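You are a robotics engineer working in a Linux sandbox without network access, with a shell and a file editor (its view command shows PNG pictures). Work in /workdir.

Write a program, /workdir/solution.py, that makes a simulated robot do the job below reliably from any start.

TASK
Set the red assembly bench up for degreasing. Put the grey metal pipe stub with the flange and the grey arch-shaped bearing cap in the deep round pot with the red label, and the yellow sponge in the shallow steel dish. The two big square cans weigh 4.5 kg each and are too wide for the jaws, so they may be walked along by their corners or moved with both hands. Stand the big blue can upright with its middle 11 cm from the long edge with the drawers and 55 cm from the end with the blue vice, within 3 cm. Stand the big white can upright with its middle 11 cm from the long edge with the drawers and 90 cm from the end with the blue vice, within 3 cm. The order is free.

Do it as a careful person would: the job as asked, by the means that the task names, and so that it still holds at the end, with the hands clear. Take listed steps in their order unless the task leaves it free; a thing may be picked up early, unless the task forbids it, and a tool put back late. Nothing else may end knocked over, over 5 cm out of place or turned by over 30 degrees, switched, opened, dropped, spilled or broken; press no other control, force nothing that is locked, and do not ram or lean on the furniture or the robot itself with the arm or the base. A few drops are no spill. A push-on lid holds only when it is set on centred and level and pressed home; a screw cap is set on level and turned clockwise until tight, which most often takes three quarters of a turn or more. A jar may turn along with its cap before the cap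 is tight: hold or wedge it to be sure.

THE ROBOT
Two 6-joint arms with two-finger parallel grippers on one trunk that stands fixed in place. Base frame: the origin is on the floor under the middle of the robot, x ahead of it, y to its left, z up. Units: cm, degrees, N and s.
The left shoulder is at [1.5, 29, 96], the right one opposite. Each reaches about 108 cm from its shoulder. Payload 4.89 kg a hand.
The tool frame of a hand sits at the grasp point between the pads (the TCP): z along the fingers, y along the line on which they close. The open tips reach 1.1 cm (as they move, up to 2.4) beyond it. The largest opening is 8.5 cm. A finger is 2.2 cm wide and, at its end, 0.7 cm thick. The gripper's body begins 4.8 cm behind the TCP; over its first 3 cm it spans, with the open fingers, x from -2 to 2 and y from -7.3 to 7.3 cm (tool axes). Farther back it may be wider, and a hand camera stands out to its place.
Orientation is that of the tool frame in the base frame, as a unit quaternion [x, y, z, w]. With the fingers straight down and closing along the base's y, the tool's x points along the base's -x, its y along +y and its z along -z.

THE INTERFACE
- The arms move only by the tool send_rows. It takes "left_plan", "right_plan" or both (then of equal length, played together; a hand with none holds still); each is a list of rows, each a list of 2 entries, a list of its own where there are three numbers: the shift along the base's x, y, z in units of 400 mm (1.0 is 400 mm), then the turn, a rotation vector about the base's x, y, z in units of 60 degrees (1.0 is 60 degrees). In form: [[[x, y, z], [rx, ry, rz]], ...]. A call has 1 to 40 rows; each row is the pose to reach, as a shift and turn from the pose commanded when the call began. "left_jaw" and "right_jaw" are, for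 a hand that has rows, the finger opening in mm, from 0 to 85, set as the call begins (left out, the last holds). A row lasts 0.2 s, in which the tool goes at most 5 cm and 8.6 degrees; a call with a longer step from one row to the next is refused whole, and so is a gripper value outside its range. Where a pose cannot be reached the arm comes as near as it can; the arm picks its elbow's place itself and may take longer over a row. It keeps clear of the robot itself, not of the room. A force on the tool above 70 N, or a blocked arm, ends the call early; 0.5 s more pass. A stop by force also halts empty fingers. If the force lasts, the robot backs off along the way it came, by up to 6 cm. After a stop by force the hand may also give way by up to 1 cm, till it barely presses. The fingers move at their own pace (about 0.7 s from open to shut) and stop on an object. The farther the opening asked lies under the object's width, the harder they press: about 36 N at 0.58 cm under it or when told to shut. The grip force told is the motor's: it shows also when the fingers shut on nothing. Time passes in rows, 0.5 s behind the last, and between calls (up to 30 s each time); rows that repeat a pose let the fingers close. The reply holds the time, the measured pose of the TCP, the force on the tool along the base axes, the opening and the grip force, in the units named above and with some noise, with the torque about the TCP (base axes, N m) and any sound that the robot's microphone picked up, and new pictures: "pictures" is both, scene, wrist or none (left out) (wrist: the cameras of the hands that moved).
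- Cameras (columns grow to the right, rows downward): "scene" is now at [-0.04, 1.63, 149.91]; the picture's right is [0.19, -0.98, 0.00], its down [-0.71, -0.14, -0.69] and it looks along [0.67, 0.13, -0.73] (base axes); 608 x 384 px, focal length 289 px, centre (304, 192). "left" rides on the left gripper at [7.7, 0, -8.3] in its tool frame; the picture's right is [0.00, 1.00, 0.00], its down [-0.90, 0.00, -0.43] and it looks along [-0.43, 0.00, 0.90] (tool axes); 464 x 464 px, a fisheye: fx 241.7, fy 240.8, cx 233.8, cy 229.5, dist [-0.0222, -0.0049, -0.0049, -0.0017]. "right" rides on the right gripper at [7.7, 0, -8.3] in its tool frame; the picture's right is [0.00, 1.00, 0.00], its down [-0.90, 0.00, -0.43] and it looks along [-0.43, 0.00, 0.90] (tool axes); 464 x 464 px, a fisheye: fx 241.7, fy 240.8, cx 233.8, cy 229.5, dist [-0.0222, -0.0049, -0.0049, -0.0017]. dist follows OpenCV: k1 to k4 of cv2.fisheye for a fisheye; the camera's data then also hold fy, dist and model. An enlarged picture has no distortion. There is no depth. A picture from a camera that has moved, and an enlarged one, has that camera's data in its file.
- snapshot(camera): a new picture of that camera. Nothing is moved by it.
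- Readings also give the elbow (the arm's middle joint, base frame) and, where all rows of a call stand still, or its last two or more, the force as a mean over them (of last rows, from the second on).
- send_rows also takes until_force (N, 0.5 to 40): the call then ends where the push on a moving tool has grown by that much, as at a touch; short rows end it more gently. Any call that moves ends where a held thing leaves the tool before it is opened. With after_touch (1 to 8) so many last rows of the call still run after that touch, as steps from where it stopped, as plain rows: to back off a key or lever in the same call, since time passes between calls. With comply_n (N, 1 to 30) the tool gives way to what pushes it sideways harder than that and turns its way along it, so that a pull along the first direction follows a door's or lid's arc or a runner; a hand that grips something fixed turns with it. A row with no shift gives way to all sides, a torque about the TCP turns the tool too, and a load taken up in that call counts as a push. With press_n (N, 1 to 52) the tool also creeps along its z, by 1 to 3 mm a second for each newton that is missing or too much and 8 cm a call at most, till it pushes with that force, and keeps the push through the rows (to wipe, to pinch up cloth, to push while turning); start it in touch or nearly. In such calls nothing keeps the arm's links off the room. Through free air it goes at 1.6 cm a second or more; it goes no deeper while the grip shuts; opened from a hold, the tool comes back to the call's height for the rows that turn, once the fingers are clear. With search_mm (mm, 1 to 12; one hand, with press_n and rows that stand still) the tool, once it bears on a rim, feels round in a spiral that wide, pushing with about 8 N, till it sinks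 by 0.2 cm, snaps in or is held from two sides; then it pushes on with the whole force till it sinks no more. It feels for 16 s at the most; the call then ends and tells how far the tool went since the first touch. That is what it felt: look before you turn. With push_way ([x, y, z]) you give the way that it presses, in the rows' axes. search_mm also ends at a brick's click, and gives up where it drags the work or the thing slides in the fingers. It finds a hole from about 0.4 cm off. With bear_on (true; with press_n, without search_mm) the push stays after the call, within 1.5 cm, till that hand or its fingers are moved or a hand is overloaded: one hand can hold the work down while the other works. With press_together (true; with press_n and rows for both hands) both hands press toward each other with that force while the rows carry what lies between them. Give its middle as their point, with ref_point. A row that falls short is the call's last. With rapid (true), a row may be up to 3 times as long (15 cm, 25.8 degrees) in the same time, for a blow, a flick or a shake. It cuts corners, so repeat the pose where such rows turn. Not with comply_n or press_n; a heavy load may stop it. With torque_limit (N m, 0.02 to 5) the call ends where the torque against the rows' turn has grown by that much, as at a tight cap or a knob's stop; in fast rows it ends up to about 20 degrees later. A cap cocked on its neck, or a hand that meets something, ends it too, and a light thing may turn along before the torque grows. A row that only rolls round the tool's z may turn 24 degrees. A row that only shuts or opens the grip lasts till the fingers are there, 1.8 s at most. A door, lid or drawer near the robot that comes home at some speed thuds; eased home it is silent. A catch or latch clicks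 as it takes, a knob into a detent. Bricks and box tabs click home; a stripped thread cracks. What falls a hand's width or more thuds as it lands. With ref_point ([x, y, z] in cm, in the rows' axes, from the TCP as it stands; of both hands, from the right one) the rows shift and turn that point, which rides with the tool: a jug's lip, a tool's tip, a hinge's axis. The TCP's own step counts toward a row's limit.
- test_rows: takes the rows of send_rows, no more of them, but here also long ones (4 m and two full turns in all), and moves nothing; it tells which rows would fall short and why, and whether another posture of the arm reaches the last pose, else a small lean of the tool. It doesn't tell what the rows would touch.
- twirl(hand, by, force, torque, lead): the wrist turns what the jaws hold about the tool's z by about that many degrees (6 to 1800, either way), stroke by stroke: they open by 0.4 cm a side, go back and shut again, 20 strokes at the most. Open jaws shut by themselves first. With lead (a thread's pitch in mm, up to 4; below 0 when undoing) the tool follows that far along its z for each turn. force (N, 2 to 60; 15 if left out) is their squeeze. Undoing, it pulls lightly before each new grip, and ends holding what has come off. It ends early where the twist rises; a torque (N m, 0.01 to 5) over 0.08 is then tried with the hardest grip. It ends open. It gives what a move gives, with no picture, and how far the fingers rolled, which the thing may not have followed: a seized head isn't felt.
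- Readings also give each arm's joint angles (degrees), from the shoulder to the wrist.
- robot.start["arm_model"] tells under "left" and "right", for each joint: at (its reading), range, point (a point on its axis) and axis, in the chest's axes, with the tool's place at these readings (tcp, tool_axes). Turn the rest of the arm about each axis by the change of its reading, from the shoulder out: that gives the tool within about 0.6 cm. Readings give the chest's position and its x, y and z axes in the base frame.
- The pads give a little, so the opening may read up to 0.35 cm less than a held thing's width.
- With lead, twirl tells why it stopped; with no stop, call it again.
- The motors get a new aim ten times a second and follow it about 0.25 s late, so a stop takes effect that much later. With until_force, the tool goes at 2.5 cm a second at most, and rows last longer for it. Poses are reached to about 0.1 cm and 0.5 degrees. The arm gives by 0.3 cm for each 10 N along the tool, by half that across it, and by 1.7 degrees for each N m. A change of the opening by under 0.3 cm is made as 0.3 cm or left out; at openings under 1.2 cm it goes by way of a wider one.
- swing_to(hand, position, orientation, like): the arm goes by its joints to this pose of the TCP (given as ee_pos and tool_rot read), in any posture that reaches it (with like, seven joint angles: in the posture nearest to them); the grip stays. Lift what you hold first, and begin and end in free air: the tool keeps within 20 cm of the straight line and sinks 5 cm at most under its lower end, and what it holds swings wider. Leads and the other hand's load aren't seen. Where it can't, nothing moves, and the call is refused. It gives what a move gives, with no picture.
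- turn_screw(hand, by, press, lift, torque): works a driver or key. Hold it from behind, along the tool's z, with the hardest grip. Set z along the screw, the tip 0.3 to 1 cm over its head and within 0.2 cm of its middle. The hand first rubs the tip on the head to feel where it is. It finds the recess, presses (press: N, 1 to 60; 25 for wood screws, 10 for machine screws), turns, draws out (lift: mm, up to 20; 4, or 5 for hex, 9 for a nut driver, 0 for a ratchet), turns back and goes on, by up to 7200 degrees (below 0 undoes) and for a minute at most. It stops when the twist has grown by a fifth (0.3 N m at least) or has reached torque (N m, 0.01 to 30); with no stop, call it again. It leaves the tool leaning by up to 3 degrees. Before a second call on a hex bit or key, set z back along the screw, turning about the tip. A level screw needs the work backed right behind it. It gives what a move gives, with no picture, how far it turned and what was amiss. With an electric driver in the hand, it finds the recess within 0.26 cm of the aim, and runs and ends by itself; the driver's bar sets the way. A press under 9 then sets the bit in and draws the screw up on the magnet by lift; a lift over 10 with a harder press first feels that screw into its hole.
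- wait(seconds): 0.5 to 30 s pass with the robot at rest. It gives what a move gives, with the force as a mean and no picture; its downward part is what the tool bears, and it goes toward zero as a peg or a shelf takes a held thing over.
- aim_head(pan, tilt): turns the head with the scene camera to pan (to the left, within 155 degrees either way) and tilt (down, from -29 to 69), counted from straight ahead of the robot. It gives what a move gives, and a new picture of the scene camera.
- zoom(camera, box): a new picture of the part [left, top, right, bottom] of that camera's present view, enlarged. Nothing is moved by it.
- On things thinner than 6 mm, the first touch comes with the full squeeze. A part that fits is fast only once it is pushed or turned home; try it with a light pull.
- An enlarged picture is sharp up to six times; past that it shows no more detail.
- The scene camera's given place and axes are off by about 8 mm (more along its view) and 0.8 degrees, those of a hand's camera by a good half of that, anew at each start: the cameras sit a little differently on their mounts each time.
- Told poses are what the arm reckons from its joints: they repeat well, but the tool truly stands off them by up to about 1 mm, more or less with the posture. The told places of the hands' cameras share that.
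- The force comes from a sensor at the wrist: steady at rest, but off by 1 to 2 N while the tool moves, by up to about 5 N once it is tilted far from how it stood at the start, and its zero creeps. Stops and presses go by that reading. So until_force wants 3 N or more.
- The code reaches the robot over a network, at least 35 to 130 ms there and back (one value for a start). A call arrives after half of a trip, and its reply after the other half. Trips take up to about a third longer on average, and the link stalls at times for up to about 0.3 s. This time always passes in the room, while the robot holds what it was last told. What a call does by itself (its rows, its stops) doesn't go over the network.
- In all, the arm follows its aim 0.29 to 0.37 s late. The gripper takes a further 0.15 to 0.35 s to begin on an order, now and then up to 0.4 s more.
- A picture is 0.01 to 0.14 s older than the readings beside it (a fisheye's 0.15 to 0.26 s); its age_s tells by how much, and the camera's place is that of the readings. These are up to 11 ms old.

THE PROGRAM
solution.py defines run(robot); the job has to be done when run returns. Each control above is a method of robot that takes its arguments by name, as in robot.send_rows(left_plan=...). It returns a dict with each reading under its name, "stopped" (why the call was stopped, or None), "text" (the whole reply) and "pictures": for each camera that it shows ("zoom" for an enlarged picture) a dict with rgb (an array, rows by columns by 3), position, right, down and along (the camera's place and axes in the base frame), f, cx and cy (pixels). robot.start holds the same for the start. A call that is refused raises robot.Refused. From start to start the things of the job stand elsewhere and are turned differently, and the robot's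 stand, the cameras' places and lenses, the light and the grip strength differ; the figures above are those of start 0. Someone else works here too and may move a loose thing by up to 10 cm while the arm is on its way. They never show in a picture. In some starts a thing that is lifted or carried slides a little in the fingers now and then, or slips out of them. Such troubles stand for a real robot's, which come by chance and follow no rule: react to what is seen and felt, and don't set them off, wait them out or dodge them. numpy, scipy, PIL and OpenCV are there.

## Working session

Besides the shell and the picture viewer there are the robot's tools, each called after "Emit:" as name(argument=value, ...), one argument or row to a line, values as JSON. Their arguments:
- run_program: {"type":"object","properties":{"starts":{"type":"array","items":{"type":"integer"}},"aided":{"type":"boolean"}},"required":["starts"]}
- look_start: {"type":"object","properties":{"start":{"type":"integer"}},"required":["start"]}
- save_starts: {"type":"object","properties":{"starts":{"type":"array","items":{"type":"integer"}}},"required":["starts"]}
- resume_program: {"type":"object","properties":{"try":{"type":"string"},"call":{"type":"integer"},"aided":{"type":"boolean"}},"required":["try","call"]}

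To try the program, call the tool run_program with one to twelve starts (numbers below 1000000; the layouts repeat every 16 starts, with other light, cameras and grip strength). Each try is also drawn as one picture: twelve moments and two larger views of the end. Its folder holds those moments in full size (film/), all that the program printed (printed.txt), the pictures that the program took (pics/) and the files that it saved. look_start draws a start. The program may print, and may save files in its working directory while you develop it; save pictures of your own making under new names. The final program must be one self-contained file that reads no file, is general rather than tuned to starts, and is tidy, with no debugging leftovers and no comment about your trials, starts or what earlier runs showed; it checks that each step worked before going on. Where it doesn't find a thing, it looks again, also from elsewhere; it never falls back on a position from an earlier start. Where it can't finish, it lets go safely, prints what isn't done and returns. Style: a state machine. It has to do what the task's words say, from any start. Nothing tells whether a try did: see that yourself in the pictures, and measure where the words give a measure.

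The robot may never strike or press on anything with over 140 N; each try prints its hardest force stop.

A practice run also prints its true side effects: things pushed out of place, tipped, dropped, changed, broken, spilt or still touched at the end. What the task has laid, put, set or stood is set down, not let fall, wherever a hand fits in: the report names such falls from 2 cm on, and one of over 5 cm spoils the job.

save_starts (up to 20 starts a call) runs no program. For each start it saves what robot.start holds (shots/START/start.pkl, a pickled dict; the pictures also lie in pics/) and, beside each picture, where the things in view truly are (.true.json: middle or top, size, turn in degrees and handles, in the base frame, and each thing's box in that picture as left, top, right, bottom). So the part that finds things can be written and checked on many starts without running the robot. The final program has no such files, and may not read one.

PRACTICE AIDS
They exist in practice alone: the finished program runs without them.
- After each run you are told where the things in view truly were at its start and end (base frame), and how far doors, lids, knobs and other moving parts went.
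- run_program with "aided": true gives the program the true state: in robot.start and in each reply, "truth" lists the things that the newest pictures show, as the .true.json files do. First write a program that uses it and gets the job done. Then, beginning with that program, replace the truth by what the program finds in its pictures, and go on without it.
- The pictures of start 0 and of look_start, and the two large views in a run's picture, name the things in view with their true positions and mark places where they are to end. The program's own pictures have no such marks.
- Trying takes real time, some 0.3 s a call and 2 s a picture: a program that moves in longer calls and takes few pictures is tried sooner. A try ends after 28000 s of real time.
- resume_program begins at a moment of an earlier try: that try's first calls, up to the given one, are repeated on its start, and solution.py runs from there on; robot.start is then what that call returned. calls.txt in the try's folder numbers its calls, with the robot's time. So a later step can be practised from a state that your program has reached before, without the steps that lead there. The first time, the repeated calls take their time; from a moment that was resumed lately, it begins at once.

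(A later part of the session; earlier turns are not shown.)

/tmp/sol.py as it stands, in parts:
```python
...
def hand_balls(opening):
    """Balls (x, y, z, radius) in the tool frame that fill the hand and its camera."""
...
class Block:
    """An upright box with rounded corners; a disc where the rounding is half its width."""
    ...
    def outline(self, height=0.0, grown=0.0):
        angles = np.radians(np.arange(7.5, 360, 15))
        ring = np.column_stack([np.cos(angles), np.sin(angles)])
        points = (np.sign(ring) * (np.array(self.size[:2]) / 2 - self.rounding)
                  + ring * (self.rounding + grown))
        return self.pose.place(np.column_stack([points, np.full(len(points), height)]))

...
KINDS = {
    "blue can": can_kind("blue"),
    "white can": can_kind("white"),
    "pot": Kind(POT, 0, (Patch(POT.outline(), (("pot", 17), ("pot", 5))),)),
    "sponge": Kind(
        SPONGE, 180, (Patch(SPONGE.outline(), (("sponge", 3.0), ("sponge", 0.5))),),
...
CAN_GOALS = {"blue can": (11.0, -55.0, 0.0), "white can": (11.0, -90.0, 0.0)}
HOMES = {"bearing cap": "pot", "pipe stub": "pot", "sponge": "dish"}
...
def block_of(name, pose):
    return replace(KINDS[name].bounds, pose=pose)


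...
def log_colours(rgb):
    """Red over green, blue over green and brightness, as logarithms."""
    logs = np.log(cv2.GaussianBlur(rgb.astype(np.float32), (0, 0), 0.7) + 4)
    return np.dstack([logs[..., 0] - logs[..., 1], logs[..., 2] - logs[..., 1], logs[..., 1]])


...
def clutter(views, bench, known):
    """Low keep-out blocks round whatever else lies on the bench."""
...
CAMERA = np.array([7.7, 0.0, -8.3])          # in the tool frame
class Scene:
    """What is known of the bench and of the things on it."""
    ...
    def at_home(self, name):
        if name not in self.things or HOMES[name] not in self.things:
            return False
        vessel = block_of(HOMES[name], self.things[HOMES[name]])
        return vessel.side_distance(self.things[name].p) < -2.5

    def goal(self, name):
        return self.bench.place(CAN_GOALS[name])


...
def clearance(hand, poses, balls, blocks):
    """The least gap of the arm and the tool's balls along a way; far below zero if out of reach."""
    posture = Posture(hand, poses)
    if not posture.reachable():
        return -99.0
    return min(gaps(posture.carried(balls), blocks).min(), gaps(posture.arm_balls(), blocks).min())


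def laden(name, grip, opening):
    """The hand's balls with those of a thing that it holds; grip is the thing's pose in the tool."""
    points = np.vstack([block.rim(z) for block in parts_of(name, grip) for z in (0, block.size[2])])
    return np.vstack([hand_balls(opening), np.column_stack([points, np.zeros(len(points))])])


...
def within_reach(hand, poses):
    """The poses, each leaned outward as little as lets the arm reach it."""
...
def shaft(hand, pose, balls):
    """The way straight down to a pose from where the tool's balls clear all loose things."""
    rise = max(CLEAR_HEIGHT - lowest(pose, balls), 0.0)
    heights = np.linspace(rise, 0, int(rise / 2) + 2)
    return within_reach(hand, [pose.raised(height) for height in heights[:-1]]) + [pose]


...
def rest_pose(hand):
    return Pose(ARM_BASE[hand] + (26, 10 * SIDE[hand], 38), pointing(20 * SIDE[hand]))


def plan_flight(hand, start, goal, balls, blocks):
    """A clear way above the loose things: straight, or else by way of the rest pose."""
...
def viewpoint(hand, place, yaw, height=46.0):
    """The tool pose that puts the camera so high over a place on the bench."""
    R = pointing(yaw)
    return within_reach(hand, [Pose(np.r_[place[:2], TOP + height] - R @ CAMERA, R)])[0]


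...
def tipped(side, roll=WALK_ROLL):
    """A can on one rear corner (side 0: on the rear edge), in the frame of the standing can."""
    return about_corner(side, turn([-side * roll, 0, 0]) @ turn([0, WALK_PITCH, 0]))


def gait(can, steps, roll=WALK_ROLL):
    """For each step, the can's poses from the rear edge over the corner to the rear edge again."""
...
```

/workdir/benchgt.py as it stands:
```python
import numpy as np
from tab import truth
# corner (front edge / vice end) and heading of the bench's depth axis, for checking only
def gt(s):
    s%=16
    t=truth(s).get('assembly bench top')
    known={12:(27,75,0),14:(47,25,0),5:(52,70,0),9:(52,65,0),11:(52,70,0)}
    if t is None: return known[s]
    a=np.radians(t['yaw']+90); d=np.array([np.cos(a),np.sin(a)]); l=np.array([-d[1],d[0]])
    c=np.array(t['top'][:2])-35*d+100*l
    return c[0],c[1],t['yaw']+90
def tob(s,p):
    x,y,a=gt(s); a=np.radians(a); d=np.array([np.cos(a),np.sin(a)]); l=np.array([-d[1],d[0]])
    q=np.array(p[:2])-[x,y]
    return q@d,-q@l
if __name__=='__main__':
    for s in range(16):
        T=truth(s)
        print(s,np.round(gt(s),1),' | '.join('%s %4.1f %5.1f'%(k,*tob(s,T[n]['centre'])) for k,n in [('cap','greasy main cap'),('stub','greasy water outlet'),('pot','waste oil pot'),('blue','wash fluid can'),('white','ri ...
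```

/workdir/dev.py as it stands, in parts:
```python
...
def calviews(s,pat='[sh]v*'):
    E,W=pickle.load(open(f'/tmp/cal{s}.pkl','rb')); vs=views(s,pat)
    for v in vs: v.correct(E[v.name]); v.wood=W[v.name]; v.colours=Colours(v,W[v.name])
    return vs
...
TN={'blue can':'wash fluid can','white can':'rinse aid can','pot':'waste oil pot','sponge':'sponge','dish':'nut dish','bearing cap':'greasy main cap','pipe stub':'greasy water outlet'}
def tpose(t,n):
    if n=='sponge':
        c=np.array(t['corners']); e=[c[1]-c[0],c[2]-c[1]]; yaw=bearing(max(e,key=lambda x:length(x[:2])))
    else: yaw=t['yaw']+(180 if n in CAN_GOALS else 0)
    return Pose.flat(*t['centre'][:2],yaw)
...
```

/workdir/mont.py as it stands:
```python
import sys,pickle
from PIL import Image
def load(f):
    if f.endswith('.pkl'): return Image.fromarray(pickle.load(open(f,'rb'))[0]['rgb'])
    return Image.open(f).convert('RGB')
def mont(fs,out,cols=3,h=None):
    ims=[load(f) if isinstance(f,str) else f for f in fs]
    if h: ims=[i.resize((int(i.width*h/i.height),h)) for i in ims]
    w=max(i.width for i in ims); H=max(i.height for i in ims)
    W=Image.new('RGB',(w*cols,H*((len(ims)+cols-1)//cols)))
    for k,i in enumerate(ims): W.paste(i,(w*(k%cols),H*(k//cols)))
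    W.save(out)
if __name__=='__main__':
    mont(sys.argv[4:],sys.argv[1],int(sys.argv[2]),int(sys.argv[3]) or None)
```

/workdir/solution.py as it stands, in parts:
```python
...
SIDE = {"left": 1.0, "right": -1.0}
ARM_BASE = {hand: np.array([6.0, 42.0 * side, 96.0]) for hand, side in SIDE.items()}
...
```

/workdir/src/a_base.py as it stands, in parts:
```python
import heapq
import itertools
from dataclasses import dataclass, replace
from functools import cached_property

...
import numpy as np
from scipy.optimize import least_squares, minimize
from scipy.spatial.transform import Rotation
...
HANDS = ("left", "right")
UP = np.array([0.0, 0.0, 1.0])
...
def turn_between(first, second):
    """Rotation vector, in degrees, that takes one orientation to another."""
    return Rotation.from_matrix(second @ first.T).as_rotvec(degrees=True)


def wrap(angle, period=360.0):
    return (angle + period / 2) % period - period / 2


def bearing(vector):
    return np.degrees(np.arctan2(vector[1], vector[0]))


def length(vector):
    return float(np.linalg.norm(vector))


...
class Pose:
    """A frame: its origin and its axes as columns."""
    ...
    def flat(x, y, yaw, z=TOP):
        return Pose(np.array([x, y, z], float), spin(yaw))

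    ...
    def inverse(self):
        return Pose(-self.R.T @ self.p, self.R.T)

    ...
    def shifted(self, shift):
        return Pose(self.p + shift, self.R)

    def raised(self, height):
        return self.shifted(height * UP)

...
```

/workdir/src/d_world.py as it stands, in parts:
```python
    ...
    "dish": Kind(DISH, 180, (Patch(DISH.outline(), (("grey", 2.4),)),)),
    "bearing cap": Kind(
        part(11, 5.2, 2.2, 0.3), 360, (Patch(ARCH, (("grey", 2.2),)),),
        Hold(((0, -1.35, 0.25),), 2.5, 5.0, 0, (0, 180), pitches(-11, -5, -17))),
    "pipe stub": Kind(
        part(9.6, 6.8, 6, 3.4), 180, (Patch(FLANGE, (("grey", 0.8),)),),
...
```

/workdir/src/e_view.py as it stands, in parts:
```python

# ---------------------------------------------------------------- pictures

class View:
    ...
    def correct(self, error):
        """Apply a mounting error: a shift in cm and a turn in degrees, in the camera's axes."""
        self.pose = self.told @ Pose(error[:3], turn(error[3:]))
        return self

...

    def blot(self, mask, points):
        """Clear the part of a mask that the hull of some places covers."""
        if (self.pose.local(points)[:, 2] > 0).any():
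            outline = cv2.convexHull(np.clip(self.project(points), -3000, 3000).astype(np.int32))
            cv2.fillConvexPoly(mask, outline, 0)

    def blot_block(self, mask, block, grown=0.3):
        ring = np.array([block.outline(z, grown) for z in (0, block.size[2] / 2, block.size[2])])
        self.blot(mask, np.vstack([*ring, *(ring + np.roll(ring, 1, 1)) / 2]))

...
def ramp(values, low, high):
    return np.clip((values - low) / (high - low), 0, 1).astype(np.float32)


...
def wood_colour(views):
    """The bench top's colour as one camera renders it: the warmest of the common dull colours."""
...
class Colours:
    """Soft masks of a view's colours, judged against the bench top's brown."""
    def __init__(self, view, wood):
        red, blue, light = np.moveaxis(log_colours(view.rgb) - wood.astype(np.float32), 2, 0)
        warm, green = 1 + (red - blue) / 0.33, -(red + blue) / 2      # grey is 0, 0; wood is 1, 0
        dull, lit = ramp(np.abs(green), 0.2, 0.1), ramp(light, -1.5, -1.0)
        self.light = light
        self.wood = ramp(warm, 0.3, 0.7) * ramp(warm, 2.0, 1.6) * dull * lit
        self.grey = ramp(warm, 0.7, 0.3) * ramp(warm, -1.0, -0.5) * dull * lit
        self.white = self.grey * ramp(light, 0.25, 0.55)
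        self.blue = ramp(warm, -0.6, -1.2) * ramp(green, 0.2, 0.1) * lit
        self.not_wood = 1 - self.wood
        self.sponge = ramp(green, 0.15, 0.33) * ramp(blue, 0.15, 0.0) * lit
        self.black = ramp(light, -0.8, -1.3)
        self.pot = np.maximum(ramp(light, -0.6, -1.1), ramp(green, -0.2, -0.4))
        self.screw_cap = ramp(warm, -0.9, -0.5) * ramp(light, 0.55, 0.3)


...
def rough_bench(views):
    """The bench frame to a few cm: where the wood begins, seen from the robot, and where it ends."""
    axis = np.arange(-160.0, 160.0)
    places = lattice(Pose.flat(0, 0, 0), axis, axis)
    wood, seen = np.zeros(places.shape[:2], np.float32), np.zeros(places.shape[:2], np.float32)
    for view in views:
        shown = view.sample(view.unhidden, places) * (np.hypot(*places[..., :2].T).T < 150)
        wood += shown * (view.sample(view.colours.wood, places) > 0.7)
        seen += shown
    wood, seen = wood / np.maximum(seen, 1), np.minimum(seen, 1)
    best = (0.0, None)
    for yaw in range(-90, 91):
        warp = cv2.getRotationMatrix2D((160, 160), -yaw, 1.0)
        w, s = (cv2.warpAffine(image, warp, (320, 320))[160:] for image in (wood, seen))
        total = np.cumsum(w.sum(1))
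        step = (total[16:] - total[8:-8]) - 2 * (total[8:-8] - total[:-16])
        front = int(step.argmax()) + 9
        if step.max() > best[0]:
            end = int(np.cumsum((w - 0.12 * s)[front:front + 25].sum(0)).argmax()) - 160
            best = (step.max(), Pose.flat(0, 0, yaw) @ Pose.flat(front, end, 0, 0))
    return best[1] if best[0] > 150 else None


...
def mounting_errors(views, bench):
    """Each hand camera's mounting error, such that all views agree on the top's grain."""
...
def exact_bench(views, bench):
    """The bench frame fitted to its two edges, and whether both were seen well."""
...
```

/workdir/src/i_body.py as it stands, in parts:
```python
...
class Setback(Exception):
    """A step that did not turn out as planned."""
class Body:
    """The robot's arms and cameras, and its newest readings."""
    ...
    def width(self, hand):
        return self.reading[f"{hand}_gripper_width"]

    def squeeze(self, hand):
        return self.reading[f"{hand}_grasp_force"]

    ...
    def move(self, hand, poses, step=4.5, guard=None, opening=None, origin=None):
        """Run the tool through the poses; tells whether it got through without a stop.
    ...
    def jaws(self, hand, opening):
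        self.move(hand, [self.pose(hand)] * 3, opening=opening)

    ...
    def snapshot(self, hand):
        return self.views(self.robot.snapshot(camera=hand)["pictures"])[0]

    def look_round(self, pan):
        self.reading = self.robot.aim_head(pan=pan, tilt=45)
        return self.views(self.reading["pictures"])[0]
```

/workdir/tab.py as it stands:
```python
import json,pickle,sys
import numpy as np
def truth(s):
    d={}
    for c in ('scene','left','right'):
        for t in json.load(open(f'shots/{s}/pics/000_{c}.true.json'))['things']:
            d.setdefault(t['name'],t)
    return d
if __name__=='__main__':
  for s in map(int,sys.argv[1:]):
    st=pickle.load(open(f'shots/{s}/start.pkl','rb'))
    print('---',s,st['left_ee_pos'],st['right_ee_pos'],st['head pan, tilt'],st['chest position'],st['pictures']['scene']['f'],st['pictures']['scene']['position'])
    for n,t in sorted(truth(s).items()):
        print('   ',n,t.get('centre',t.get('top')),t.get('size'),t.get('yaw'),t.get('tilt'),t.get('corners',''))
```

```bash
cd /workdir && df -h . | tail -1 && python3 - <<'E'
import pickle
for s in range(16):
    st=pickle.load(open(f'/workdir/shots/{s}/start.pkl','rb')); print(s,st['left_ee_pos'],st['right_ee_pos'],st['left_tool_rot'],st['right_tool_rot'],st['head pan, tilt'])
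E
python3 - <<'E'
p='/workdir/src/e_view.py'; s=open(p).read()
s=s.replace("ramp(warm, -0.6, -1.2) * ramp(green, 0.2, 0.1) * lit","ramp(warm, -0.6, -1.2) * ramp(green, 0.12, 0.04) * lit")
s=s.replace("        self.black = ramp(light, -0.8, -1.3)\n","")
s=s.replace('''Pose.flat(front, end, 0, 0))''','''Pose.flat(front + 3, end + 8.5, 0, 0))''')
s=s.replace('''    """The bench frame to a few cm: where the wood begins, seen from the robot, and where it ends."""''','''    """The bench frame to a few cm: where the wood begins, and where it ends at the vice."""''')
open(p,'w').write(s)
p='/workdir/src/a_base.py'; s=open(p).read()
s=s.replace("import heapq\nimport itertools\n","import itertools\nfrom collections import Counter\n").replace("least_squares, minimize","least_squares")
open(p,'w').write(s)
E
cat > src/j_job.py <<'E'


# ---------------------------------------------------------------- the job

SURVEY = ((8, 18, 35), (8, 46, -35), (8, 60, 90), (8, 74, 35), (8, 102, -35))       # u, v, yaw
SECOND_SURVEY = ((14, 5, 0), (26, 6, -30), (24, 35, 0), (24, 60, 0), (24, 85, 0), (22, 112, 0))
LEAST_SCORE = 0.33
CAN_TOLERANCE = 1.3
MOST_TRIES = 7


class Job:
    """The state machine: each state is a method that returns the next state."""

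    def __init__(self, robot):
        self.body, self.scene, self.plan = Body(robot), None, None
        self.woods, self.errors = {}, None   # each camera's colour of the top and mounting error
        self.holding = False
        self.way_out = []                    # the way back up from where the working hand is
        self.tries = Counter()

    def run(self):
        state = self.find_bench
        while state:
            try:
                state = state()
            except (Setback, self.body.robot.Refused) as trouble:
                print(f"{state.__name__}: {trouble}")
                self.tries["setbacks"] += 1
                state = self.recover if self.tries["setbacks"] < 20 else self.finish

    # ------------------------------------------------------------ moving

    def balls(self, hand):
        if self.holding and hand == self.plan.hand:
            return laden(self.plan.name, self.plan.grip, self.body.width(hand))
        return hand_balls(self.body.width(hand))

    def obstacles(self):
        return self.scene.obstacles(self.plan.name if self.holding else None)

    def glide(self, hand, goal, opening=None):
        start = self.body.pose(hand)
        if length(goal.p - start.p) < 0.3 and length(turn_between(start.R, goal.R)) < 1.5:
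            return
        way = plan_flight(hand, start, goal, self.balls(hand), self.obstacles())
        if way is None:
            raise Setback("there is no clear way for the arm")
        if not self.body.move(hand, way[1:] + [goal], opening=opening):
            raise Setback(self.body.reading["stopped"])
        if length(goal.p - self.body.pose(hand).p) > 2:
            raise Setback("the arm fell short")

    def fly(self, hand, goal, opening=None):
        """Take a hand to a pose above the loose things, with the other one out of its way."""
        for other in HANDS:
            if other != hand and length(self.body.pose(other).p - rest_pose(other).p) > 3:
                self.glide(other, rest_pose(other))
        self.glide(hand, goal, opening)

    def descend(self, way, guard=10, step=1.5):
        """Go down along a way, feeling for a touch; tells whether there was none."""
        hand, height = self.plan.hand, self.body.pose(self.plan.hand).p[2]
        way = [pose for pose in way[:-1] if pose.p[2] < height - 0.3] + way[-1:]
        return self.body.move(hand, way, step, guard)

    def ascend(self):
        hand, height = self.plan.hand, self.body.pose(self.plan.hand).p[2]
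        way = [pose for pose in self.way_out if pose.p[2] > height + 0.3]
        if way and not self.body.move(hand, way, 2.5):
            raise Setback(self.body.reading["stopped"])
        self.way_out = []

    # ------------------------------------------------------------ looking

    def prepare(self, view):
        view.colours = Colours(view, self.woods[view.name])
        return view.correct(self.errors[view.name]) if self.errors else view

    def look(self, hand):
        view = self.prepare(self.body.snapshot(hand))
        if self.holding:
            load = block_of(self.plan.name, self.body.pose(hand) @ self.plan.grip)
            view.blot_block(view.unhidden, load, 0.8)
        return view

    def look_from_above(self, hand, place, height):
        """Look down on a place, turning the hand no more than its reach asks for."""
        yaw = bearing(-self.body.pose(hand).R[:, 0])
        poses = [viewpoint(hand, place, yaw + more, height) for more in (0, 45, -45, 90, -90, 180)]
        for pose in poses:
            if clearance(hand, [pose], self.balls(hand), self.obstacles()) > 2:
                self.fly(hand, pose)
                break
        return self.look(hand)

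    def tour(self, stations):
        """Pictures from all the stations, each taken by the hands that get there."""
        views, bench = [], self.scene.bench
        for hand in HANDS:
            for u, v, yaw in stations[::-int(SIDE[hand])]:
                place = bench.place((u, -v, 0))
                far = {other: length((place - ARM_BASE[other])[:2]) for other in HANDS}
                if far[hand] > max(75, min(far.values())):
                    continue
                place = ARM_BASE[hand] + (place - ARM_BASE[hand]) * min(1, 75 / far[hand])
                pose = viewpoint(hand, place, bench.yaw + (yaw if yaw < 90 else -90 * SIDE[hand]))
                if clearance(hand, [pose], self.balls(hand), self.obstacles()) > 3:
                    self.fly(hand, pose)
                    views.append(self.body.snapshot(hand))
        return views

    def find(self, name, views, near=None):
        """Look for a thing in pictures and note where it is; tells whether it was found."""
        things = self.scene.things
        score, pose = locate(name, views, self.scene.bench, things, near)
        if score < LEAST_SCORE:
            return False
        if name in things:
            old, period = things[name], KINDS[name].period
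            pose = Pose.flat(*pose.p[:2], old.yaw + (period and wrap(pose.yaw - old.yaw, period)))
            for other, home in HOMES.items():
                if home == name and self.scene.at_home(other):
                    things[other] = pose @ old.inverse() @ things[other]
        things[name] = pose
        return True

    def refresh(self, view):
        """Look again for each thing that a view should show well; gives those that were found."""
        found = []
        for name, pose in list(self.scene.things.items()):
            stowed = name in HOMES and self.scene.at_home(name)
            held = self.holding and name == self.plan.name
            middle = pose.p + UP * KINDS[name].bounds.size[2]
            if not (stowed or held) and view.shows(middle) and self.find(name, [view], pose.p):
                found.append(name)
        return found

    # ------------------------------------------------------------ states: taking stock

    def find_bench(self):
        views, bench = self.body.views(self.body.reading["pictures"]), None
        for pan in (None, 0, 45, -45):
            if bench is None:
                views += [] if pan is None else [self.body.look_round(pan)]
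                for name in {view.name for view in views}:
                    self.woods[name] = wood_colour([view for view in views if view.name == name])
                bench = rough_bench([self.prepare(view) for view in views])
        if bench is None:
            return self.finish
        self.scene = Scene(bench)
        return self.survey

    def survey(self):
        self.tries["survey"] += 1
        views = []
        for stations in (SURVEY, SECOND_SURVEY):
            views += self.tour(stations)
            if self.errors is None:
                for hand in {view.name for view in views}:
                    self.woods[hand] = wood_colour([view for view in views if view.name == hand])
                bench, sure = exact_bench([self.prepare(view) for view in views], self.scene.bench)
                errors = mounting_errors(views, bench)
                bench, sure = exact_bench([view.correct(errors[view.name]) for view in views], bench)
                if not sure:
                    continue
                self.scene, self.errors = Scene(bench), errors
            views = [self.prepare(view) for view in views]
            for name in KINDS:
                stowed = name in HOMES and self.scene.at_home(name)
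                if not stowed and not self.find(name, views):
                    self.scene.things.pop(name, None)
            self.scene.clutter = clutter(views, self.scene.bench, self.scene.things)
            if len(self.scene.things) == len(KINDS):
                break
        return self.choose if self.errors else self.finish

    def undone(self):
        things = self.scene.things if self.scene else {}
        cans = [name for name in CAN_GOALS if name not in things
                or length(things[name].p - self.scene.goal(name)) > CAN_TOLERANCE]
        return [name for name in HOMES if name not in things or not self.scene.at_home(name)] + cans

    def choose(self):
        things = self.scene.things
        todo = [name for name in self.undone() if self.tries[name] < MOST_TRIES
                and name in things and HOMES.get(name, name) in things]
        if "bearing cap" in todo and "pipe stub" in todo:
            todo.append(todo.pop(todo.index("pipe stub")))
            todo.sort(key=lambda name: name in CAN_GOALS)
        for name in todo:
            self.plan = (plan_delivery if name in HOMES else plan_walk)(self.scene, name)
            if self.plan:
                self.tries[name] += 1
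                return self.approach
        return self.finish

    # ------------------------------------------------------------ states: handling a thing

    def grasp_way(self):
        plan = self.plan
        tool = self.scene.things[plan.name] @ plan.grip.inverse()
        return shaft(plan.hand, tool, hand_balls(KINDS[plan.name].hold.opening))

    def approach(self):
        plan, things = self.plan, self.scene.things
        before = dict(things)
        self.fly(plan.hand, self.grasp_way()[0], KINDS[plan.name].hold.opening)
        if plan.name not in self.refresh(self.look(plan.hand)):
            raise Setback(f"the {plan.name} is not where it was")
        if any(displaced(things[name], before[name]) for name in before):
            return self.choose
        if plan.name in HOMES:
            way, seen = self.grasp_way(), things[plan.name]
            self.way_out = way[::-1]
            if not self.descend([pose for pose in way if pose.p[2] > way[-1].p[2] + 8]):
                raise Setback("the hand met something on its way down")
            if not self.find(plan.name, [self.look(plan.hand)], seen.p):
                raise Setback(f"the {plan.name} is not where it was")
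            if displaced(things[plan.name], seen):
                self.ascend()
                return self.choose
        return self.grasp

    def grasp(self):
        plan, hold, way = self.plan, KINDS[self.plan.name].hold, self.grasp_way()
        self.way_out = way[::-1]
        if not self.descend(way, 8):
            raise Setback(f"the fingers met something above the {plan.name}")
        self.aim = self.body.pose(plan.hand)
        self.body.jaws(plan.hand, hold.squeezed)
        if not self.gripping():
            raise Setback(f"the fingers did not close on the {plan.name}")
        self.holding = True
        return self.lift if plan.name in HOMES else self.walk

    def gripping(self):
        hand, hold = self.plan.hand, KINDS[self.plan.name].hold
        return abs(self.body.width(hand) - hold.width) < 0.7 and self.body.squeeze(hand) > 1.0

    def lift(self):
        hand = self.plan.hand
        self.way_out = shaft(hand, self.body.pose(hand), self.balls(hand))[::-1]
        self.ascend()
        if not self.gripping():
            raise Setback(f"the {self.plan.name} slipped out")
        return self.carry

    def carry(self):
        plan, scene = self.plan, self.scene
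        route = way_to_handover if plan.handover else way_home
        way = route(scene, plan)
        if way is None:
            raise Setback(f"there is no way to set the {plan.name} down")
        place = (way[-1] @ plan.grip).p
        lookout = way[0].shifted((place - way[0].place(CAMERA)) * (1, 1, 0))
        self.fly(plan.hand, within_reach(plan.hand, [lookout.raised(2)])[0])
        found = self.refresh(self.look(plan.hand))
        if not plan.handover and HOMES[plan.name] not in found:
            raise Setback(f"the {HOMES[plan.name]} is not where it was")
        way = route(scene, plan)
        if way is None:
            raise Setback(f"there is no way to set the {plan.name} down")
        self.fly(plan.hand, way[0])
        self.way_out = way[::-1]
        return self.set_down

    def set_down(self):
        plan, way = self.plan, self.way_out[::-1]
        end = way[-1]
        if self.descend(way[:-1] + [end.raised(0.8)], 6):
            self.descend([end.raised(-0.1 if plan.name == "sponge" else -1.0)], 4, 0.2)
        if self.body.pose(plan.hand).p[2] > end.p[2] + 2.0:
            raise Setback(f"the {plan.name} met something on its way down")
        self.scene.things[plan.name] = end @ plan.grip
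        return self.release

    def release(self):
        plan = self.plan
        hold = KINDS[plan.name].hold
        self.body.jaws(plan.hand, hold.width + 1.3 if plan.name in HOMES else hold.opening)
        self.holding = False
        self.ascend()
        return self.inspect

    def inspect(self):
        plan = self.plan
        height = 44 if plan.name in CAN_GOALS else 38
        self.refresh(self.look_from_above(plan.hand, self.scene.things[plan.name].p, height))
        return self.choose

    def walk(self):
        plan, body = self.plan, self.body
        can, held, extra = self.scene.things[plan.name], plan.grip.inverse(), 0.6
        stages = [([can @ tipped(0)], can)] * 2 + list(gait(can, plan.steps, 6.0))
        for poses, can in stages:
            wanted = [pose @ held for pose in poses]
            aims = [pose.raised(extra) for pose in wanted]
            if not body.move(plan.hand, aims, 1.5, origin=self.aim):
                raise Setback(body.reading["stopped"])
            self.aim, self.scene.things[plan.name] = aims[-1], can
            extra = np.clip(extra + wanted[-1].p[2] + 0.1 - body.pose(plan.hand).p[2], 0, 1.6)
        body.move(plan.hand, [can @ held] * 2, 0.4, origin=self.aim)
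        self.way_out = shaft(plan.hand, body.pose(plan.hand), hand_balls(7.5))[::-1]
        return self.release

    # ------------------------------------------------------------ states: ending

    def recover(self):
        return self.finish

    def finish(self):
        for name in self.undone():
            print(f"Not done: the {name}.")


def displaced(pose, other):
    return length(pose.p - other.p) > 1.5 or abs(wrap(pose.yaw - other.yaw)) > 10


def run(robot):
    Job(robot).run()
E
python3 - <<'E'
p='/workdir/src/e_view.py'; s=open(p).read()
s=s.replace('''    def blot(self''','''    def shows(self, point):
        """Whether a place lies well inside the picture and is seen from above."""
        sight = (point - self.pose.p) / length(point - self.pose.p)
        return sight @ self.pose.R[:, 2] > 0.7 and sight[2] < -0.6

    def blot(self''')
open(p,'w').write(s)
E
cat > tail.py <<'E'


# ======== development tail (not part of the final program)
import pickle, time as _time
_TN={'blue can':'wash fluid can','white can':'rinse aid can','pot':'waste oil pot','sponge':'sponge','dish':'nut dish','bearing cap':'greasy main cap','pipe stub':'greasy water outlet'}
_log=open('trace.txt','w',buffering=1)
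def _p(*a): print(*a,file=_log)
np.set_printoptions(precision=2,suppress=True,linewidth=200)
class _Rec:
    def __init__(s,robot):
        s.r=robot; s.Refused=robot.Refused; s.start=robot.start; s.f=open('replies.pkl','wb'); s.n=0; s.truth={}; s.dump('start',{},robot.start)
    def dump(s,name,kw,r):
        d=dict(r)
        for t in r.get('truth') or []: s.truth[t['name']]=t
        s.fresh={t['name'] for t in r.get('truth') or []}
        if d.get('pictures'): d['pictures']={k:{**p,'rgb':cv2.imencode('.png',p['rgb'])[1]} for k,p in d['pictures'].items()}
        pickle.dump((name,kw,d),s.f); s.f.flush()
    def __getattr__(s,name):
        def call(**kw):
            r=getattr(s.r,name)(**kw); s.n+=1; s.dump(name,kw,r)
            if name=='send_rows':
                h='left' if 'left_plan' in kw else 'right'
                _p('  #%d t%.0f %s n%d'%(s.n,r['time'],h[0],len(kw[h+'_plan'])),{k:v for k,v in kw.items() if 'plan' not in k} or '',r[h+'_ee_pos'],'F',r[h+'_contact_force'],'T',r[h+'_wrist_torque'],'w',r[h+'_gripper_width'],r[h+'_grasp_force'],(r['stopped'] or '')[:130])
                extra=[l for l in r['text'].split('\n') if ':' not in l[:45] or 'sound' in l or 'heard' in l or 'short' in l]
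                if extra: _p('     text:',' | '.join(extra)[:300])
            else: _p('  #%d'%s.n,name,kw)
            return r
        return call
_locate=locate
def locate(name,views,*a,**k):
    sc,P=_locate(name,views,*a,**k); t=_REC.truth.get(_TN[name]); e=''
    if t and 'centre' in t and (len(views)>1 or _TN[name] in _REC.fresh): e='err %s'%(P.p[:2]-t['centre'][:2])
    _p('    locate',name,len(views),'%.2f'%sc,P.p[:2],'%.0f'%P.yaw,e); return sc,P
def _wrapstate(n):
    f=getattr(Job,n)
    def g(self):
        t=_time.process_time(); _p('STATE',n,self.plan.name if self.plan else '')
        try: r=f(self)
        except Exception as e: _p('  !!',repr(e)); raise
        if n=='choose' and self.plan: _p('    plan',self.plan.name,self.plan.hand,self.plan.handover,self.plan.steps,'cpu %.1f'%(_time.process_time()-t))
        if n in('survey','find_bench') and self.scene: _p('    bench',self.scene.bench.p,'%.2f'%self.scene.bench.yaw,self.errors)
        return r
    g.__name__=n; setattr(Job,n,g)
for _n in 'find_bench survey choose approach grasp lift carry set_down release inspect walk recover finish search review put_back'.split():
    if hasattr(Job,_n): _wrapstate(_n)
def run(robot):
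    global _REC
    _REC=_Rec(robot); Job(_REC).run()
E
cat > build.sh <<'E'
#!/bin/bash
cd /workdir; cat src/*.py > solution.py; for f in "$@"; do cat $f >> solution.py; done; python3 -c "import ast;ast.parse(open('solution.py').read())" && wc -l solution.py
E
chmod +x build.sh; ./build.sh tail.py
```

```text
/dev/vda        252G  1.8G   80G   3% /
0 [34.3, 18.12, 133.58] [44.07, -17.7, 124.19] [0.0, 1.0, 0.0, -0.001] [0.0, 1.0, 0.0, 0.002] [10.8, 46.6]
1 [35.8, 14.83, 132.49] [44.09, -17.44, 124.04] [0.0, 1.0, 0.0, 0.001] [-0.001, 1.0, 0.0, 0.0] [6.7, 40.3]
2 [35.85, 14.75, 131.63] [37.63, -9.5, 128.22] [0.0, 1.0, -0.001, 0.0] [0.0, 1.0, 0.0, 0.0] [9.4, 30.7]
3 [35.66, 15.27, 132.9] [36.69, -12.62, 130.14] [0.0, 1.0, 0.0, 0.0] [0.0, 1.0, 0.002, 0.0] [4.4, 41.6]
4 [38.28, -6.19, 128.92] [37.32, -41.79, 130.12] [0.001, 1.0, 0.0, 0.0] [0.0, 1.0, 0.0, 0.0] [-41.6, 47.0]
5 [45.2, 14.29, 124.11] [42.07, -21.84, 126.5] [0.0, 1.0, 0.0, 0.0] [-0.001, 1.0, 0.0, 0.0] [0.5, 40.5]
6 [38.01, -7.62, 124.07] [38.79, -40.52, 130.22] [0.001, 1.0, 0.0, 0.0] [0.001, 1.0, -0.002, -0.002] [-36.3, 30.3]
7 [38.34, 6.11, 124.13] [48.34, -28.39, 124.09] [0.0, 1.0, 0.0, 0.0] [-0.001, 1.0, -0.001, 0.001] [1.6, 35.1]
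8 [35.63, 15.23, 132.58] [35.27, -16.07, 133.48] [0.0, 1.0, 0.0, 0.0] [-0.001, 1.0, 0.001, 0.0] [9.1, 45.4]
9 [38.08, 7.42, 124.13] [37.08, -29.56, 130.13] [0.0, 1.0, 0.0, 0.0] [0.0, 1.0, 0.0, 0.0] [1.3, 44.3]
10 [43.6, 18.73, 124.13] [36.74, -12.38, 128.13] [0.0, 1.0, 0.0, 0.0] [0.0, 1.0, 0.002, 0.001] [12.9, 45.3]
11 [38.13, 7.21, 126.15] [40.2, -25.02, 129.63] [-0.001, 1.0, 0.001, 0.0] [-0.001, 1.0, 0.0, -0.001] [5.3, 40.9]
12 [46.5, 31.21, 127.41] [37.86, -8.25, 124.11] [0.0, 1.0, 0.0, 0.0] [0.0, 1.0, 0.0, 0.0] [11.5, 48.8]
13 [34.86, 17.03, 133.24] [34.5, -17.85, 131.95] [0.0, 1.0, 0.0, 0.0] [0.001, 1.0, 0.001, 0.0] [1.9, 46.1]
14 [38.22, -6.55, 129.76] [38.65, -40.56, 131.4] [0.0, 1.0, 0.0, 0.0] [-0.002, 1.0, 0.0, 0.0] [-28.6, 43.7]
15 [44.07, 34.66, 127.59] [38.1, -7.32, 127.25] [0.0, 1.0, 0.0, -0.001] [0.0, 1.0, 0.0, 0.0] [8.0, 33.2]
1432 solution.py
```

Emit:
run_program(
  starts=[0],
  aided=true,
)

```text
start 0: the program ran to its end; ended at 67 s after 28 calls; force stops 0; side effects: main cap is still touched; picture: runs/010_start0/film.png
truly, at the start (base frame, cm): greasy water outlet middle [60.8, -14.2, 91.0], turned 91.0 degrees; waste oil pot middle [71.0, 49.0, 96.5], turned -169.0 degrees; greasy main cap middle [51.4, 22.4, 89.1], turned -18.0 degrees; sponge middle [79.3, -25.6, 89.6]; nut dish middle [65.8, -33.3, 89.2], turned 102.0 degrees; wash fluid can middle [68.4, 30.5, 99.7], turned -180.0 degrees; assembly bench top top [82.0, -25.0, 88.0], turned -90.0 degrees; rinse aid can middle [70.9, 1.5, 99.7], turned -180.0 degrees
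truly, at the end (base frame, cm): greasy water outlet middle [60.8, -14.2, 91.0], turned 91.0 degrees; waste oil pot middle [71.0, 49.0, 96.5], turned -169.0 degrees; greasy main cap middle [75.1, 53.0, 117.7], turned 19.0 degrees; sponge middle [79.3, -25.6, 89.6]; nut dish middle [65.8, -33.3, 89.2], turned 102.0 degrees; wash fluid can middle [68.4, 30.5, 99.7], turned -180.0 degrees; assembly bench top top [82.0, -25.0, 88.0], turned -90.0 degrees; rinse aid can middle [70.9, 1.5, 99.7], turned -180.0 degrees; head spark plug middle [92.0, 54.0, 104.9], turned -90.0 degrees; head spark plug middle [92.0, 41.0, 104.9], turned -90.0 degrees; cam cap nut middle [101.5, 57.0, 105.5], turned -90.0 degrees; cam cap nut middle [101.5, 46.5, 105.5], turned -90.0 degrees; head spark plug middle [92.0, 28.0, 104.9], turned -90.0 degrees; cam cap nut middle [101.5, 35.5, 105.5], turned -90.0 degrees; blue vice jaw middle [52.4, 65.0, 95.9], slid to 1.2 (shut 0.0, open 8.0); cam cap nut middle [101.5, 25.0, 105.5], turned -90.0 degrees
truly, parts that move: vacuum tester clamp slides from 0 (shut) to 71 (open) mm: 0 at the start, 0 to 0 on the way, 0 at the end; blanking clamp lever turns from 0 (shut) to 90 (open) degrees: 0 at the start, 0 to 0 on the way, 0 at the end; sprung blanking pad slides from 0 (shut) to 9 (open) mm: -0 at the start, -0 to -0 on the way, -0 at the end; vacuum pump switch turns from 0 (shut) to 90 (open) degrees: 0 at the start, 0 to 0 on the way, 0 at the end; blue vice jaw slides from 0 (shut) to 80 (open) mm: 12 at the start, 12 to 12 on the way, 12 at the end; blue vice screw turns from 0 (shut) to 5760 (open) degrees: 864 at the start, 864 to 864 on the way, 864 at the end; torque zero key slides from 0 (shut) to 4 (open) mm: -0 at the start,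 -0 to -0 on the way, -0 at the end; packer lever turns from 0 (shut) to 80 (open) degrees: -0 at the start, -0 to -0 on the way, -0 at the end
carry: the pot is not where it was
Not done: the bearing cap.
Not done: the pipe stub.
Not done: the sponge.
Not done: the blue can.
Not done: the white can.
```

```bash
cd /workdir && cat runs/010_start0/trace.txt | cut -c1-260; ls runs/010_start0/pics/*.png | tail -4; python3 mont.py /tmp/m.png 3 464 $(ls runs/010_start0/pics/*.png | tail -3)
```

```text
STATE find_bench 
    bench [48.  73.5 88. ] 0.00 None
STATE survey 
  #1 t4 r n12  [32.02, -51.99, 133.96] F [-0.3, -0.2, 0.4] T [0.02, -0.04, 0.01] w 8.51 0.0 
     text: right joints allow a turn about the tool's z of: [200.0, -140.0]
  #2 t6 l n11  [62.32, 3.92, 125.62] F [-0.9, 0.4, 0.3] T [-0.06, -0.13, -0.01] w 8.51 0.1 
     text: left joints allow a turn about the tool's z of: [230.0, -110.0]
  #3 snapshot {'camera': 'left'}
  #4 t10 l n12  [58.07, 5.14, 125.7] F [-0.2, -0.3, 0.2] T [0.05, -0.02, -0.01] w 8.51 0.0 
     text: left joints allow a turn about the tool's z of: [150.0, -200.0]
  #5 t12 l n7  [55.99, 5.77, 125.76] F [-0.1, -0.3, 0.3] T [0.07, -0.02, 0.0] w 8.51 0.0 
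     text: left joints allow a turn about the tool's z of: [100.0, -240.0]
  #6 snapshot {'camera': 'left'}
  #7 t15 l n9  [62.26, 23.09, 125.73] F [0.0, 0.3, 0.2] T [-0.05, -0.02, 0.0] w 8.51 0.0 
     text: left joints allow a turn about the tool's z of: [140.0, -200.0]
  #8 snapshot {'camera': 'left'}
  #9 t18 l n12  [62.33, 59.89, 125.65] F [-0.3, -0.3, 0.5] T [0.05, -0.05, 0.0] w 8.51 0.0 
     text: left joints allow a turn about the tool's z of: [180.0, -170.0]
  #10 snapshot {'camera': 'left'}
  #11 t21 l n11  [32.08, 51.98, 134.03] F [0.1, 0.0, -0.3] T [0.02, 0.0, 0.0] w 8.51 0.0 
     text: left joints allow a turn about the tool's z of: [140.0, -200.0]
  #12 t25 r n18  [50.74, 5.27, 127.48] F [-1.2, 0.0, 0.8] T [-0.02, -0.18, -0.02] w 8.51 0.1 
     text: right joints allow a turn about the tool's z of: [200.0, -140.0]
  #13 t27 r n6  [55.95, 21.2, 125.68] F [-1.1, 0.3, 0.2] T [-0.04, -0.16, -0.05] w 8.51 0.0 
     text: right joints allow a turn about the tool's z of: [220.0, -120.0]
  #14 snapshot {'camera': 'right'}
  #15 t30 r n10  [62.35, 3.88, 125.72] F [-0.6, -0.8, 0.1] T [0.1, -0.1, 0.02] w 8.51 0.1 
     text: right joints allow a turn about the tool's z of: [180.0, -160.0]
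  #16 snapshot {'camera': 'right'}
  #17 t34 r n12  [62.27, -32.94, 125.73] F [-0.1, 0.1, 0.1] T [0.01, -0.01, 0.02] w 8.51 0.1 
     text: right joints allow a turn about the tool's z of: [140.0, -200.0]
  #18 snapshot {'camera': 'right'}
    locate blue can 7 0.62 [68.27 30.47] -1 err [-0.13 -0.03]
    locate white can 7 0.81 [70.54  1.59] 0 err [-0.36  0.09]
    locate pot 7 0.39 [70.87 48.74] 0 err [-0.13 -0.26]
    locate sponge 7 0.69 [ 79.37 -25.39] 134 err [0.07 0.21]
    locate dish 7 0.84 [ 65.72 -33.19] 102 err [-0.08  0.11]
    locate bearing cap 7 0.70 [51.48 22.18] -16 err [ 0.08 -0.22]
    locate pipe stub 7 0.82 [ 60.68 -14.16] 93 err [-0.12  0.04]
    bench [46.85 74.83 88.  ] 0.06 {'left': array([ 0.6 ,  0.24,  1.04,  0.59, -0.17, -0.25]), 'right': array([-0.37, -0.16, -0.02,  0.05, -0.18, -0.22])}
STATE choose 
    plan bearing cap left False () cpu 0.6
STATE approach bearing cap
  #19 t42 r n12  [32.08, -51.91, 133.99] F [0.3, -0.3, 0.8] T [0.04, 0.06, 0.01] w 8.51 0.1 
     text: right joints allow a turn about the tool's z of: [200.0, -140.0]
  #20 t45 l n13 {'left_jaw': 50.0} [51.31, 20.81, 116.68] F [-0.1, 0.2, 0.2] T [-0.02, -0.03, 0.02] w 5.04 0.1 
     text: left joints allow a turn about the tool's z of: [170.0, -180.0]
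  #21 snapshot {'camera': 'left'}
    locate bearing cap 1 0.76 [51.44 22.3 ] -18 err [ 0.04 -0.1 ]
    locate pipe stub 1 0.55 [ 60.44 -13.8 ] 84 err [-0.36  0.4 ]
  #22 t52 l n16 {'until_force': 10} [51.34, 20.93, 100.87] F [-0.3, -0.4, 0.1] T [0.06, -0.06, -0.01] w 5.04 0.0 
     text: left joints allow a turn about the tool's z of: [160.0, -180.0]
  #23 snapshot {'camera': 'left'}
    locate bearing cap 1 0.69 [51.4 22.3] -19 err [ 0.  -0.1]
STATE grasp bearing cap
  #24 t57 l n10 {'until_force': 8} [51.21, 20.93, 90.79] F [0.4, -0.3, 0.8] T [0.03, 0.02, 0.01] w 5.04 0.1 
     text: left joints allow a turn about the tool's z of: [160.0, -180.0]
  #25 t59 l n3 {'left_jaw': 0} [51.19, 20.94, 90.79] F [-0.2, 1.3, 1.2] T [-0.22, 0.06, 0.02] w 2.53 35.7 
     text: left joints allow a turn about the tool's z of: [160.0, -180.0]
STATE lift bearing cap
  #26 t63 l n14  [51.18, 20.95, 117.25] F [0.3, -0.6, -7.2] T [0.0, 0.05, -0.01] w 2.53 36.1 
     text: left joints allow a turn about the tool's z of: [160.0, -180.0]
STATE carry bearing cap
  #27 t67 l n13  [75.81, 51.85, 119.36] F [-0.1, -0.9, -6.9] T [0.06, -0.07, -0.02] w 2.53 35.3 
     text: left joints allow a turn about the tool's z of: [170.0, -170.0]
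  #28 snapshot {'camera': 'left'}
    locate pot 1 0.26 [70.99 48.86] 0 err [-0.01 -0.14]
  !! Setback('the pot is not where it was')
STATE recover bearing cap
STATE finish bearing cap
runs/010_start0/pics/023_right.png
runs/010_start0/pics/027_left.png
runs/010_start0/pics/030_left.png
runs/010_start0/pics/037_left.png
```

View /tmp/m.png

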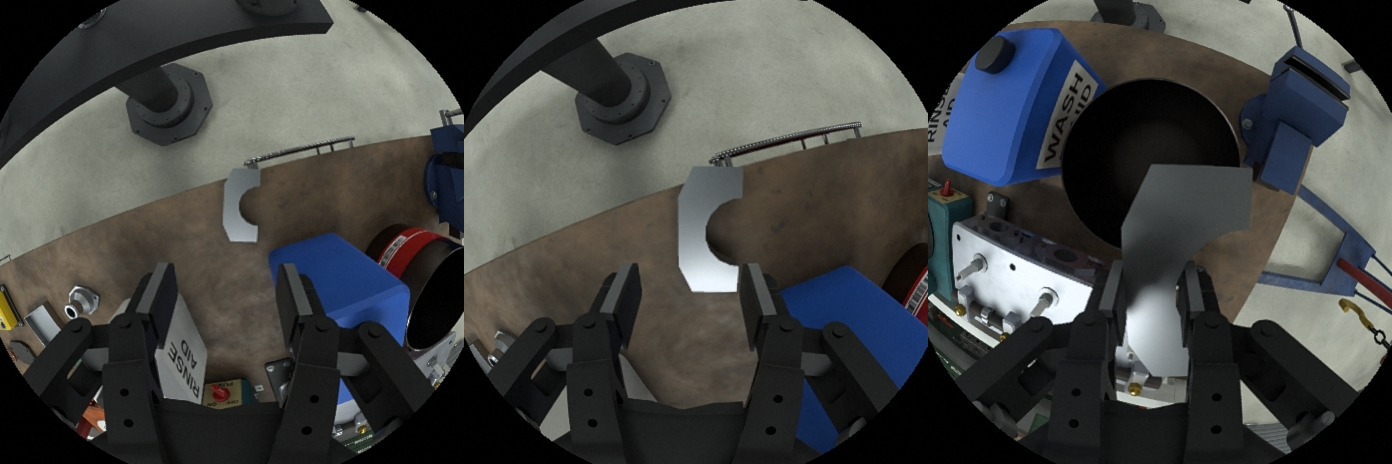

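```bash
cd /workdir && wc -l src/*.py && cat > t7.py <<'E'
from dev import *
import matplotlib
E
cat > t7.py <<'E'
from dev import *
H=np.zeros((3,16,14),int)
ins=[];outs=[];wall=[]
for s in range(16):
    T=truth(s); P=tpose(T[TN['pot']],'pot')
    for v in calviews(s,'[sh]v*'):
        if not v.shows(P.p+17*UP) or length(v.pose.p-P.p)>60: continue
        red,blue,light=np.moveaxis(log_colours(v.rgb)-v.wood.astype(np.float32),2,0); warm=1+(red-blue)/0.33; green=-(red+blue)/2
        def sil(r,zs):
            m=np.ones(red.shape,np.uint8); v.blot(m,np.vstack([Block(P,(2*r,2*r,1),r).outline(z) for z in zs])); return m==0
        top=sil(8.2,[17]); full=sil(8.3,[1,17]); big=sil(9.3,[0,17]); bigger=sil(10.8,[0,17]); ok=v.unhidden>0
        X=np.dstack([light,warm,green])
        ins.append(X[top&~sil(7,[17])&ok]); outs.append(X[bigger&~big&ok]); wall.append(X[full&~sil(9.2,[17])&ok])
for n,a in (('in',ins),('wall',wall),('out',outs)):
    a=np.vstack(a); a=a[a[:,2]>-0.25] if n!='in' else a
    h,_,_=np.histogram2d(a[:,0].clip(-2.99,0.99),a[:,1].clip(-1.99,2.99),[np.arange(-3,1.01,.25),np.arange(-2,3.01,.5)])
    print(n,len(a),'cols warm -2..3'); 
    for l,r in zip(np.arange(-3,1,.25),h): print('%5.2f'%l,' '.join('%4d'%x for x in (1000*r/len(a)).round()))
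E
python3 t7.py
```

```text
   95 src/a_base.py
   67 src/b_kin.py
   27 src/c_body.py
  156 src/d_world.py
  233 src/e_view.py
  101 src/f_find.py
  212 src/g_plan.py
  108 src/h_walk.py
   63 src/i_body.py
  322 src/j_job.py
 1384 total
in 147229 cols warm -2..3
-3.00    0    1   18   91  104   26    2    0    0    0
-2.75    0    2   18   71  108   48    8    2    1    0
-2.50    0    3    9   25   55   54   11    2    1    1
-2.25    0    1    2    7   19   42    8    1    0    1
-2.00    0    0    0    2    9   31    8    0    0    0
-1.75    0    0    0    1    8   35    4    0    0    0
-1.50    0    0    0    1   20   60    2    0    0    0
-1.25    0    0    0    0    7   41    0    0    0    0
-1.00    0    0    0    0    2   16    0    0    0    0
-0.75    0    0    0    0    3    3    0    0    0    0
-0.50    0    0    0    0    4    0    0    0    0    0
-0.25    0    0    0    0    1    0    0    0    0    0
 0.00    0    0    0    0    0    0    0    0    0    0
 0.25    0    0    0    0    0    0    0    0    0    0
 0.50    0    0    0    0    0    0    0    0    0    0
 0.75    0    0    0    0    0    0    0    0    0    0
wall 43788 cols warm -2..3
-3.00    0    0    0    0    0    0    0    0    0    0
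-2.75    0    0    0    0    0    0    0    0    0    0
-2.50    0    0    0    0    0    0    0    0    0    0
-2.25    0    0    0    0    0    0    0    0    0    1
-2.00    0    0    0    0    0    0    0    1    1    3
-1.75    0    0    0    0    0    1    2    3    8   16
-1.50    0    0    0    3    2    4    5   24  116   85
-1.25    0    0    0    2    5    5   11   65  199   73
-1.00    1    1    1    0    2    3    8   42   46   27
-0.75    4    0    0    0    0    3    5   13   14   10
-0.50    2    0    0    0    1    5    5    8   10    1
-0.25    1    0    0    0    2    8    9   28    3    0
 0.00   13    0    0    0    5   14   27   13    0    0
 0.25    1    0    0    0    6   12    7    0    0    0
 0.50    0    0    0    0    1    1    0    0    0    0
 0.75    0    0    0    0    0    0    0    0    0    0
out 224402 cols warm -2..3
-3.00    0    0    0    0    0    0    0    0    0    0
-2.75    0    0    0    0    0    0    0    0    0    0
-2.50    0    0    0    0    0    0    0    0    0    0
-2.25    0    0    0    0    0    0    0    0    0    0
-2.00    0    0    0    0    0    1    1    0    0    0
-1.75    0    0    0    1    1    1    1    1    0    0
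-1.50    2    1    0    2    3    2    3    2    0    0
-1.25    3    1    1    3    6    4    9    5    0    0
-1.00    7    1    0    5   14   10   23    3    0    0
-0.75    5    1    1    7   25   24   52    2    0    0
-0.50    3    1    1    5   18   38  127    0    0    0
-0.25    2    2    1    5   12   95  141    0    0    0
 0.00    4    1    1    6    7   89  109    0    0    0
 0.25    1    0    0    8    5    3    2    0    0    0
 0.50    0    0    0   14   11    0    0    0    0    0
 0.75    0    0    4   37    7    0    0    0    0    0
```

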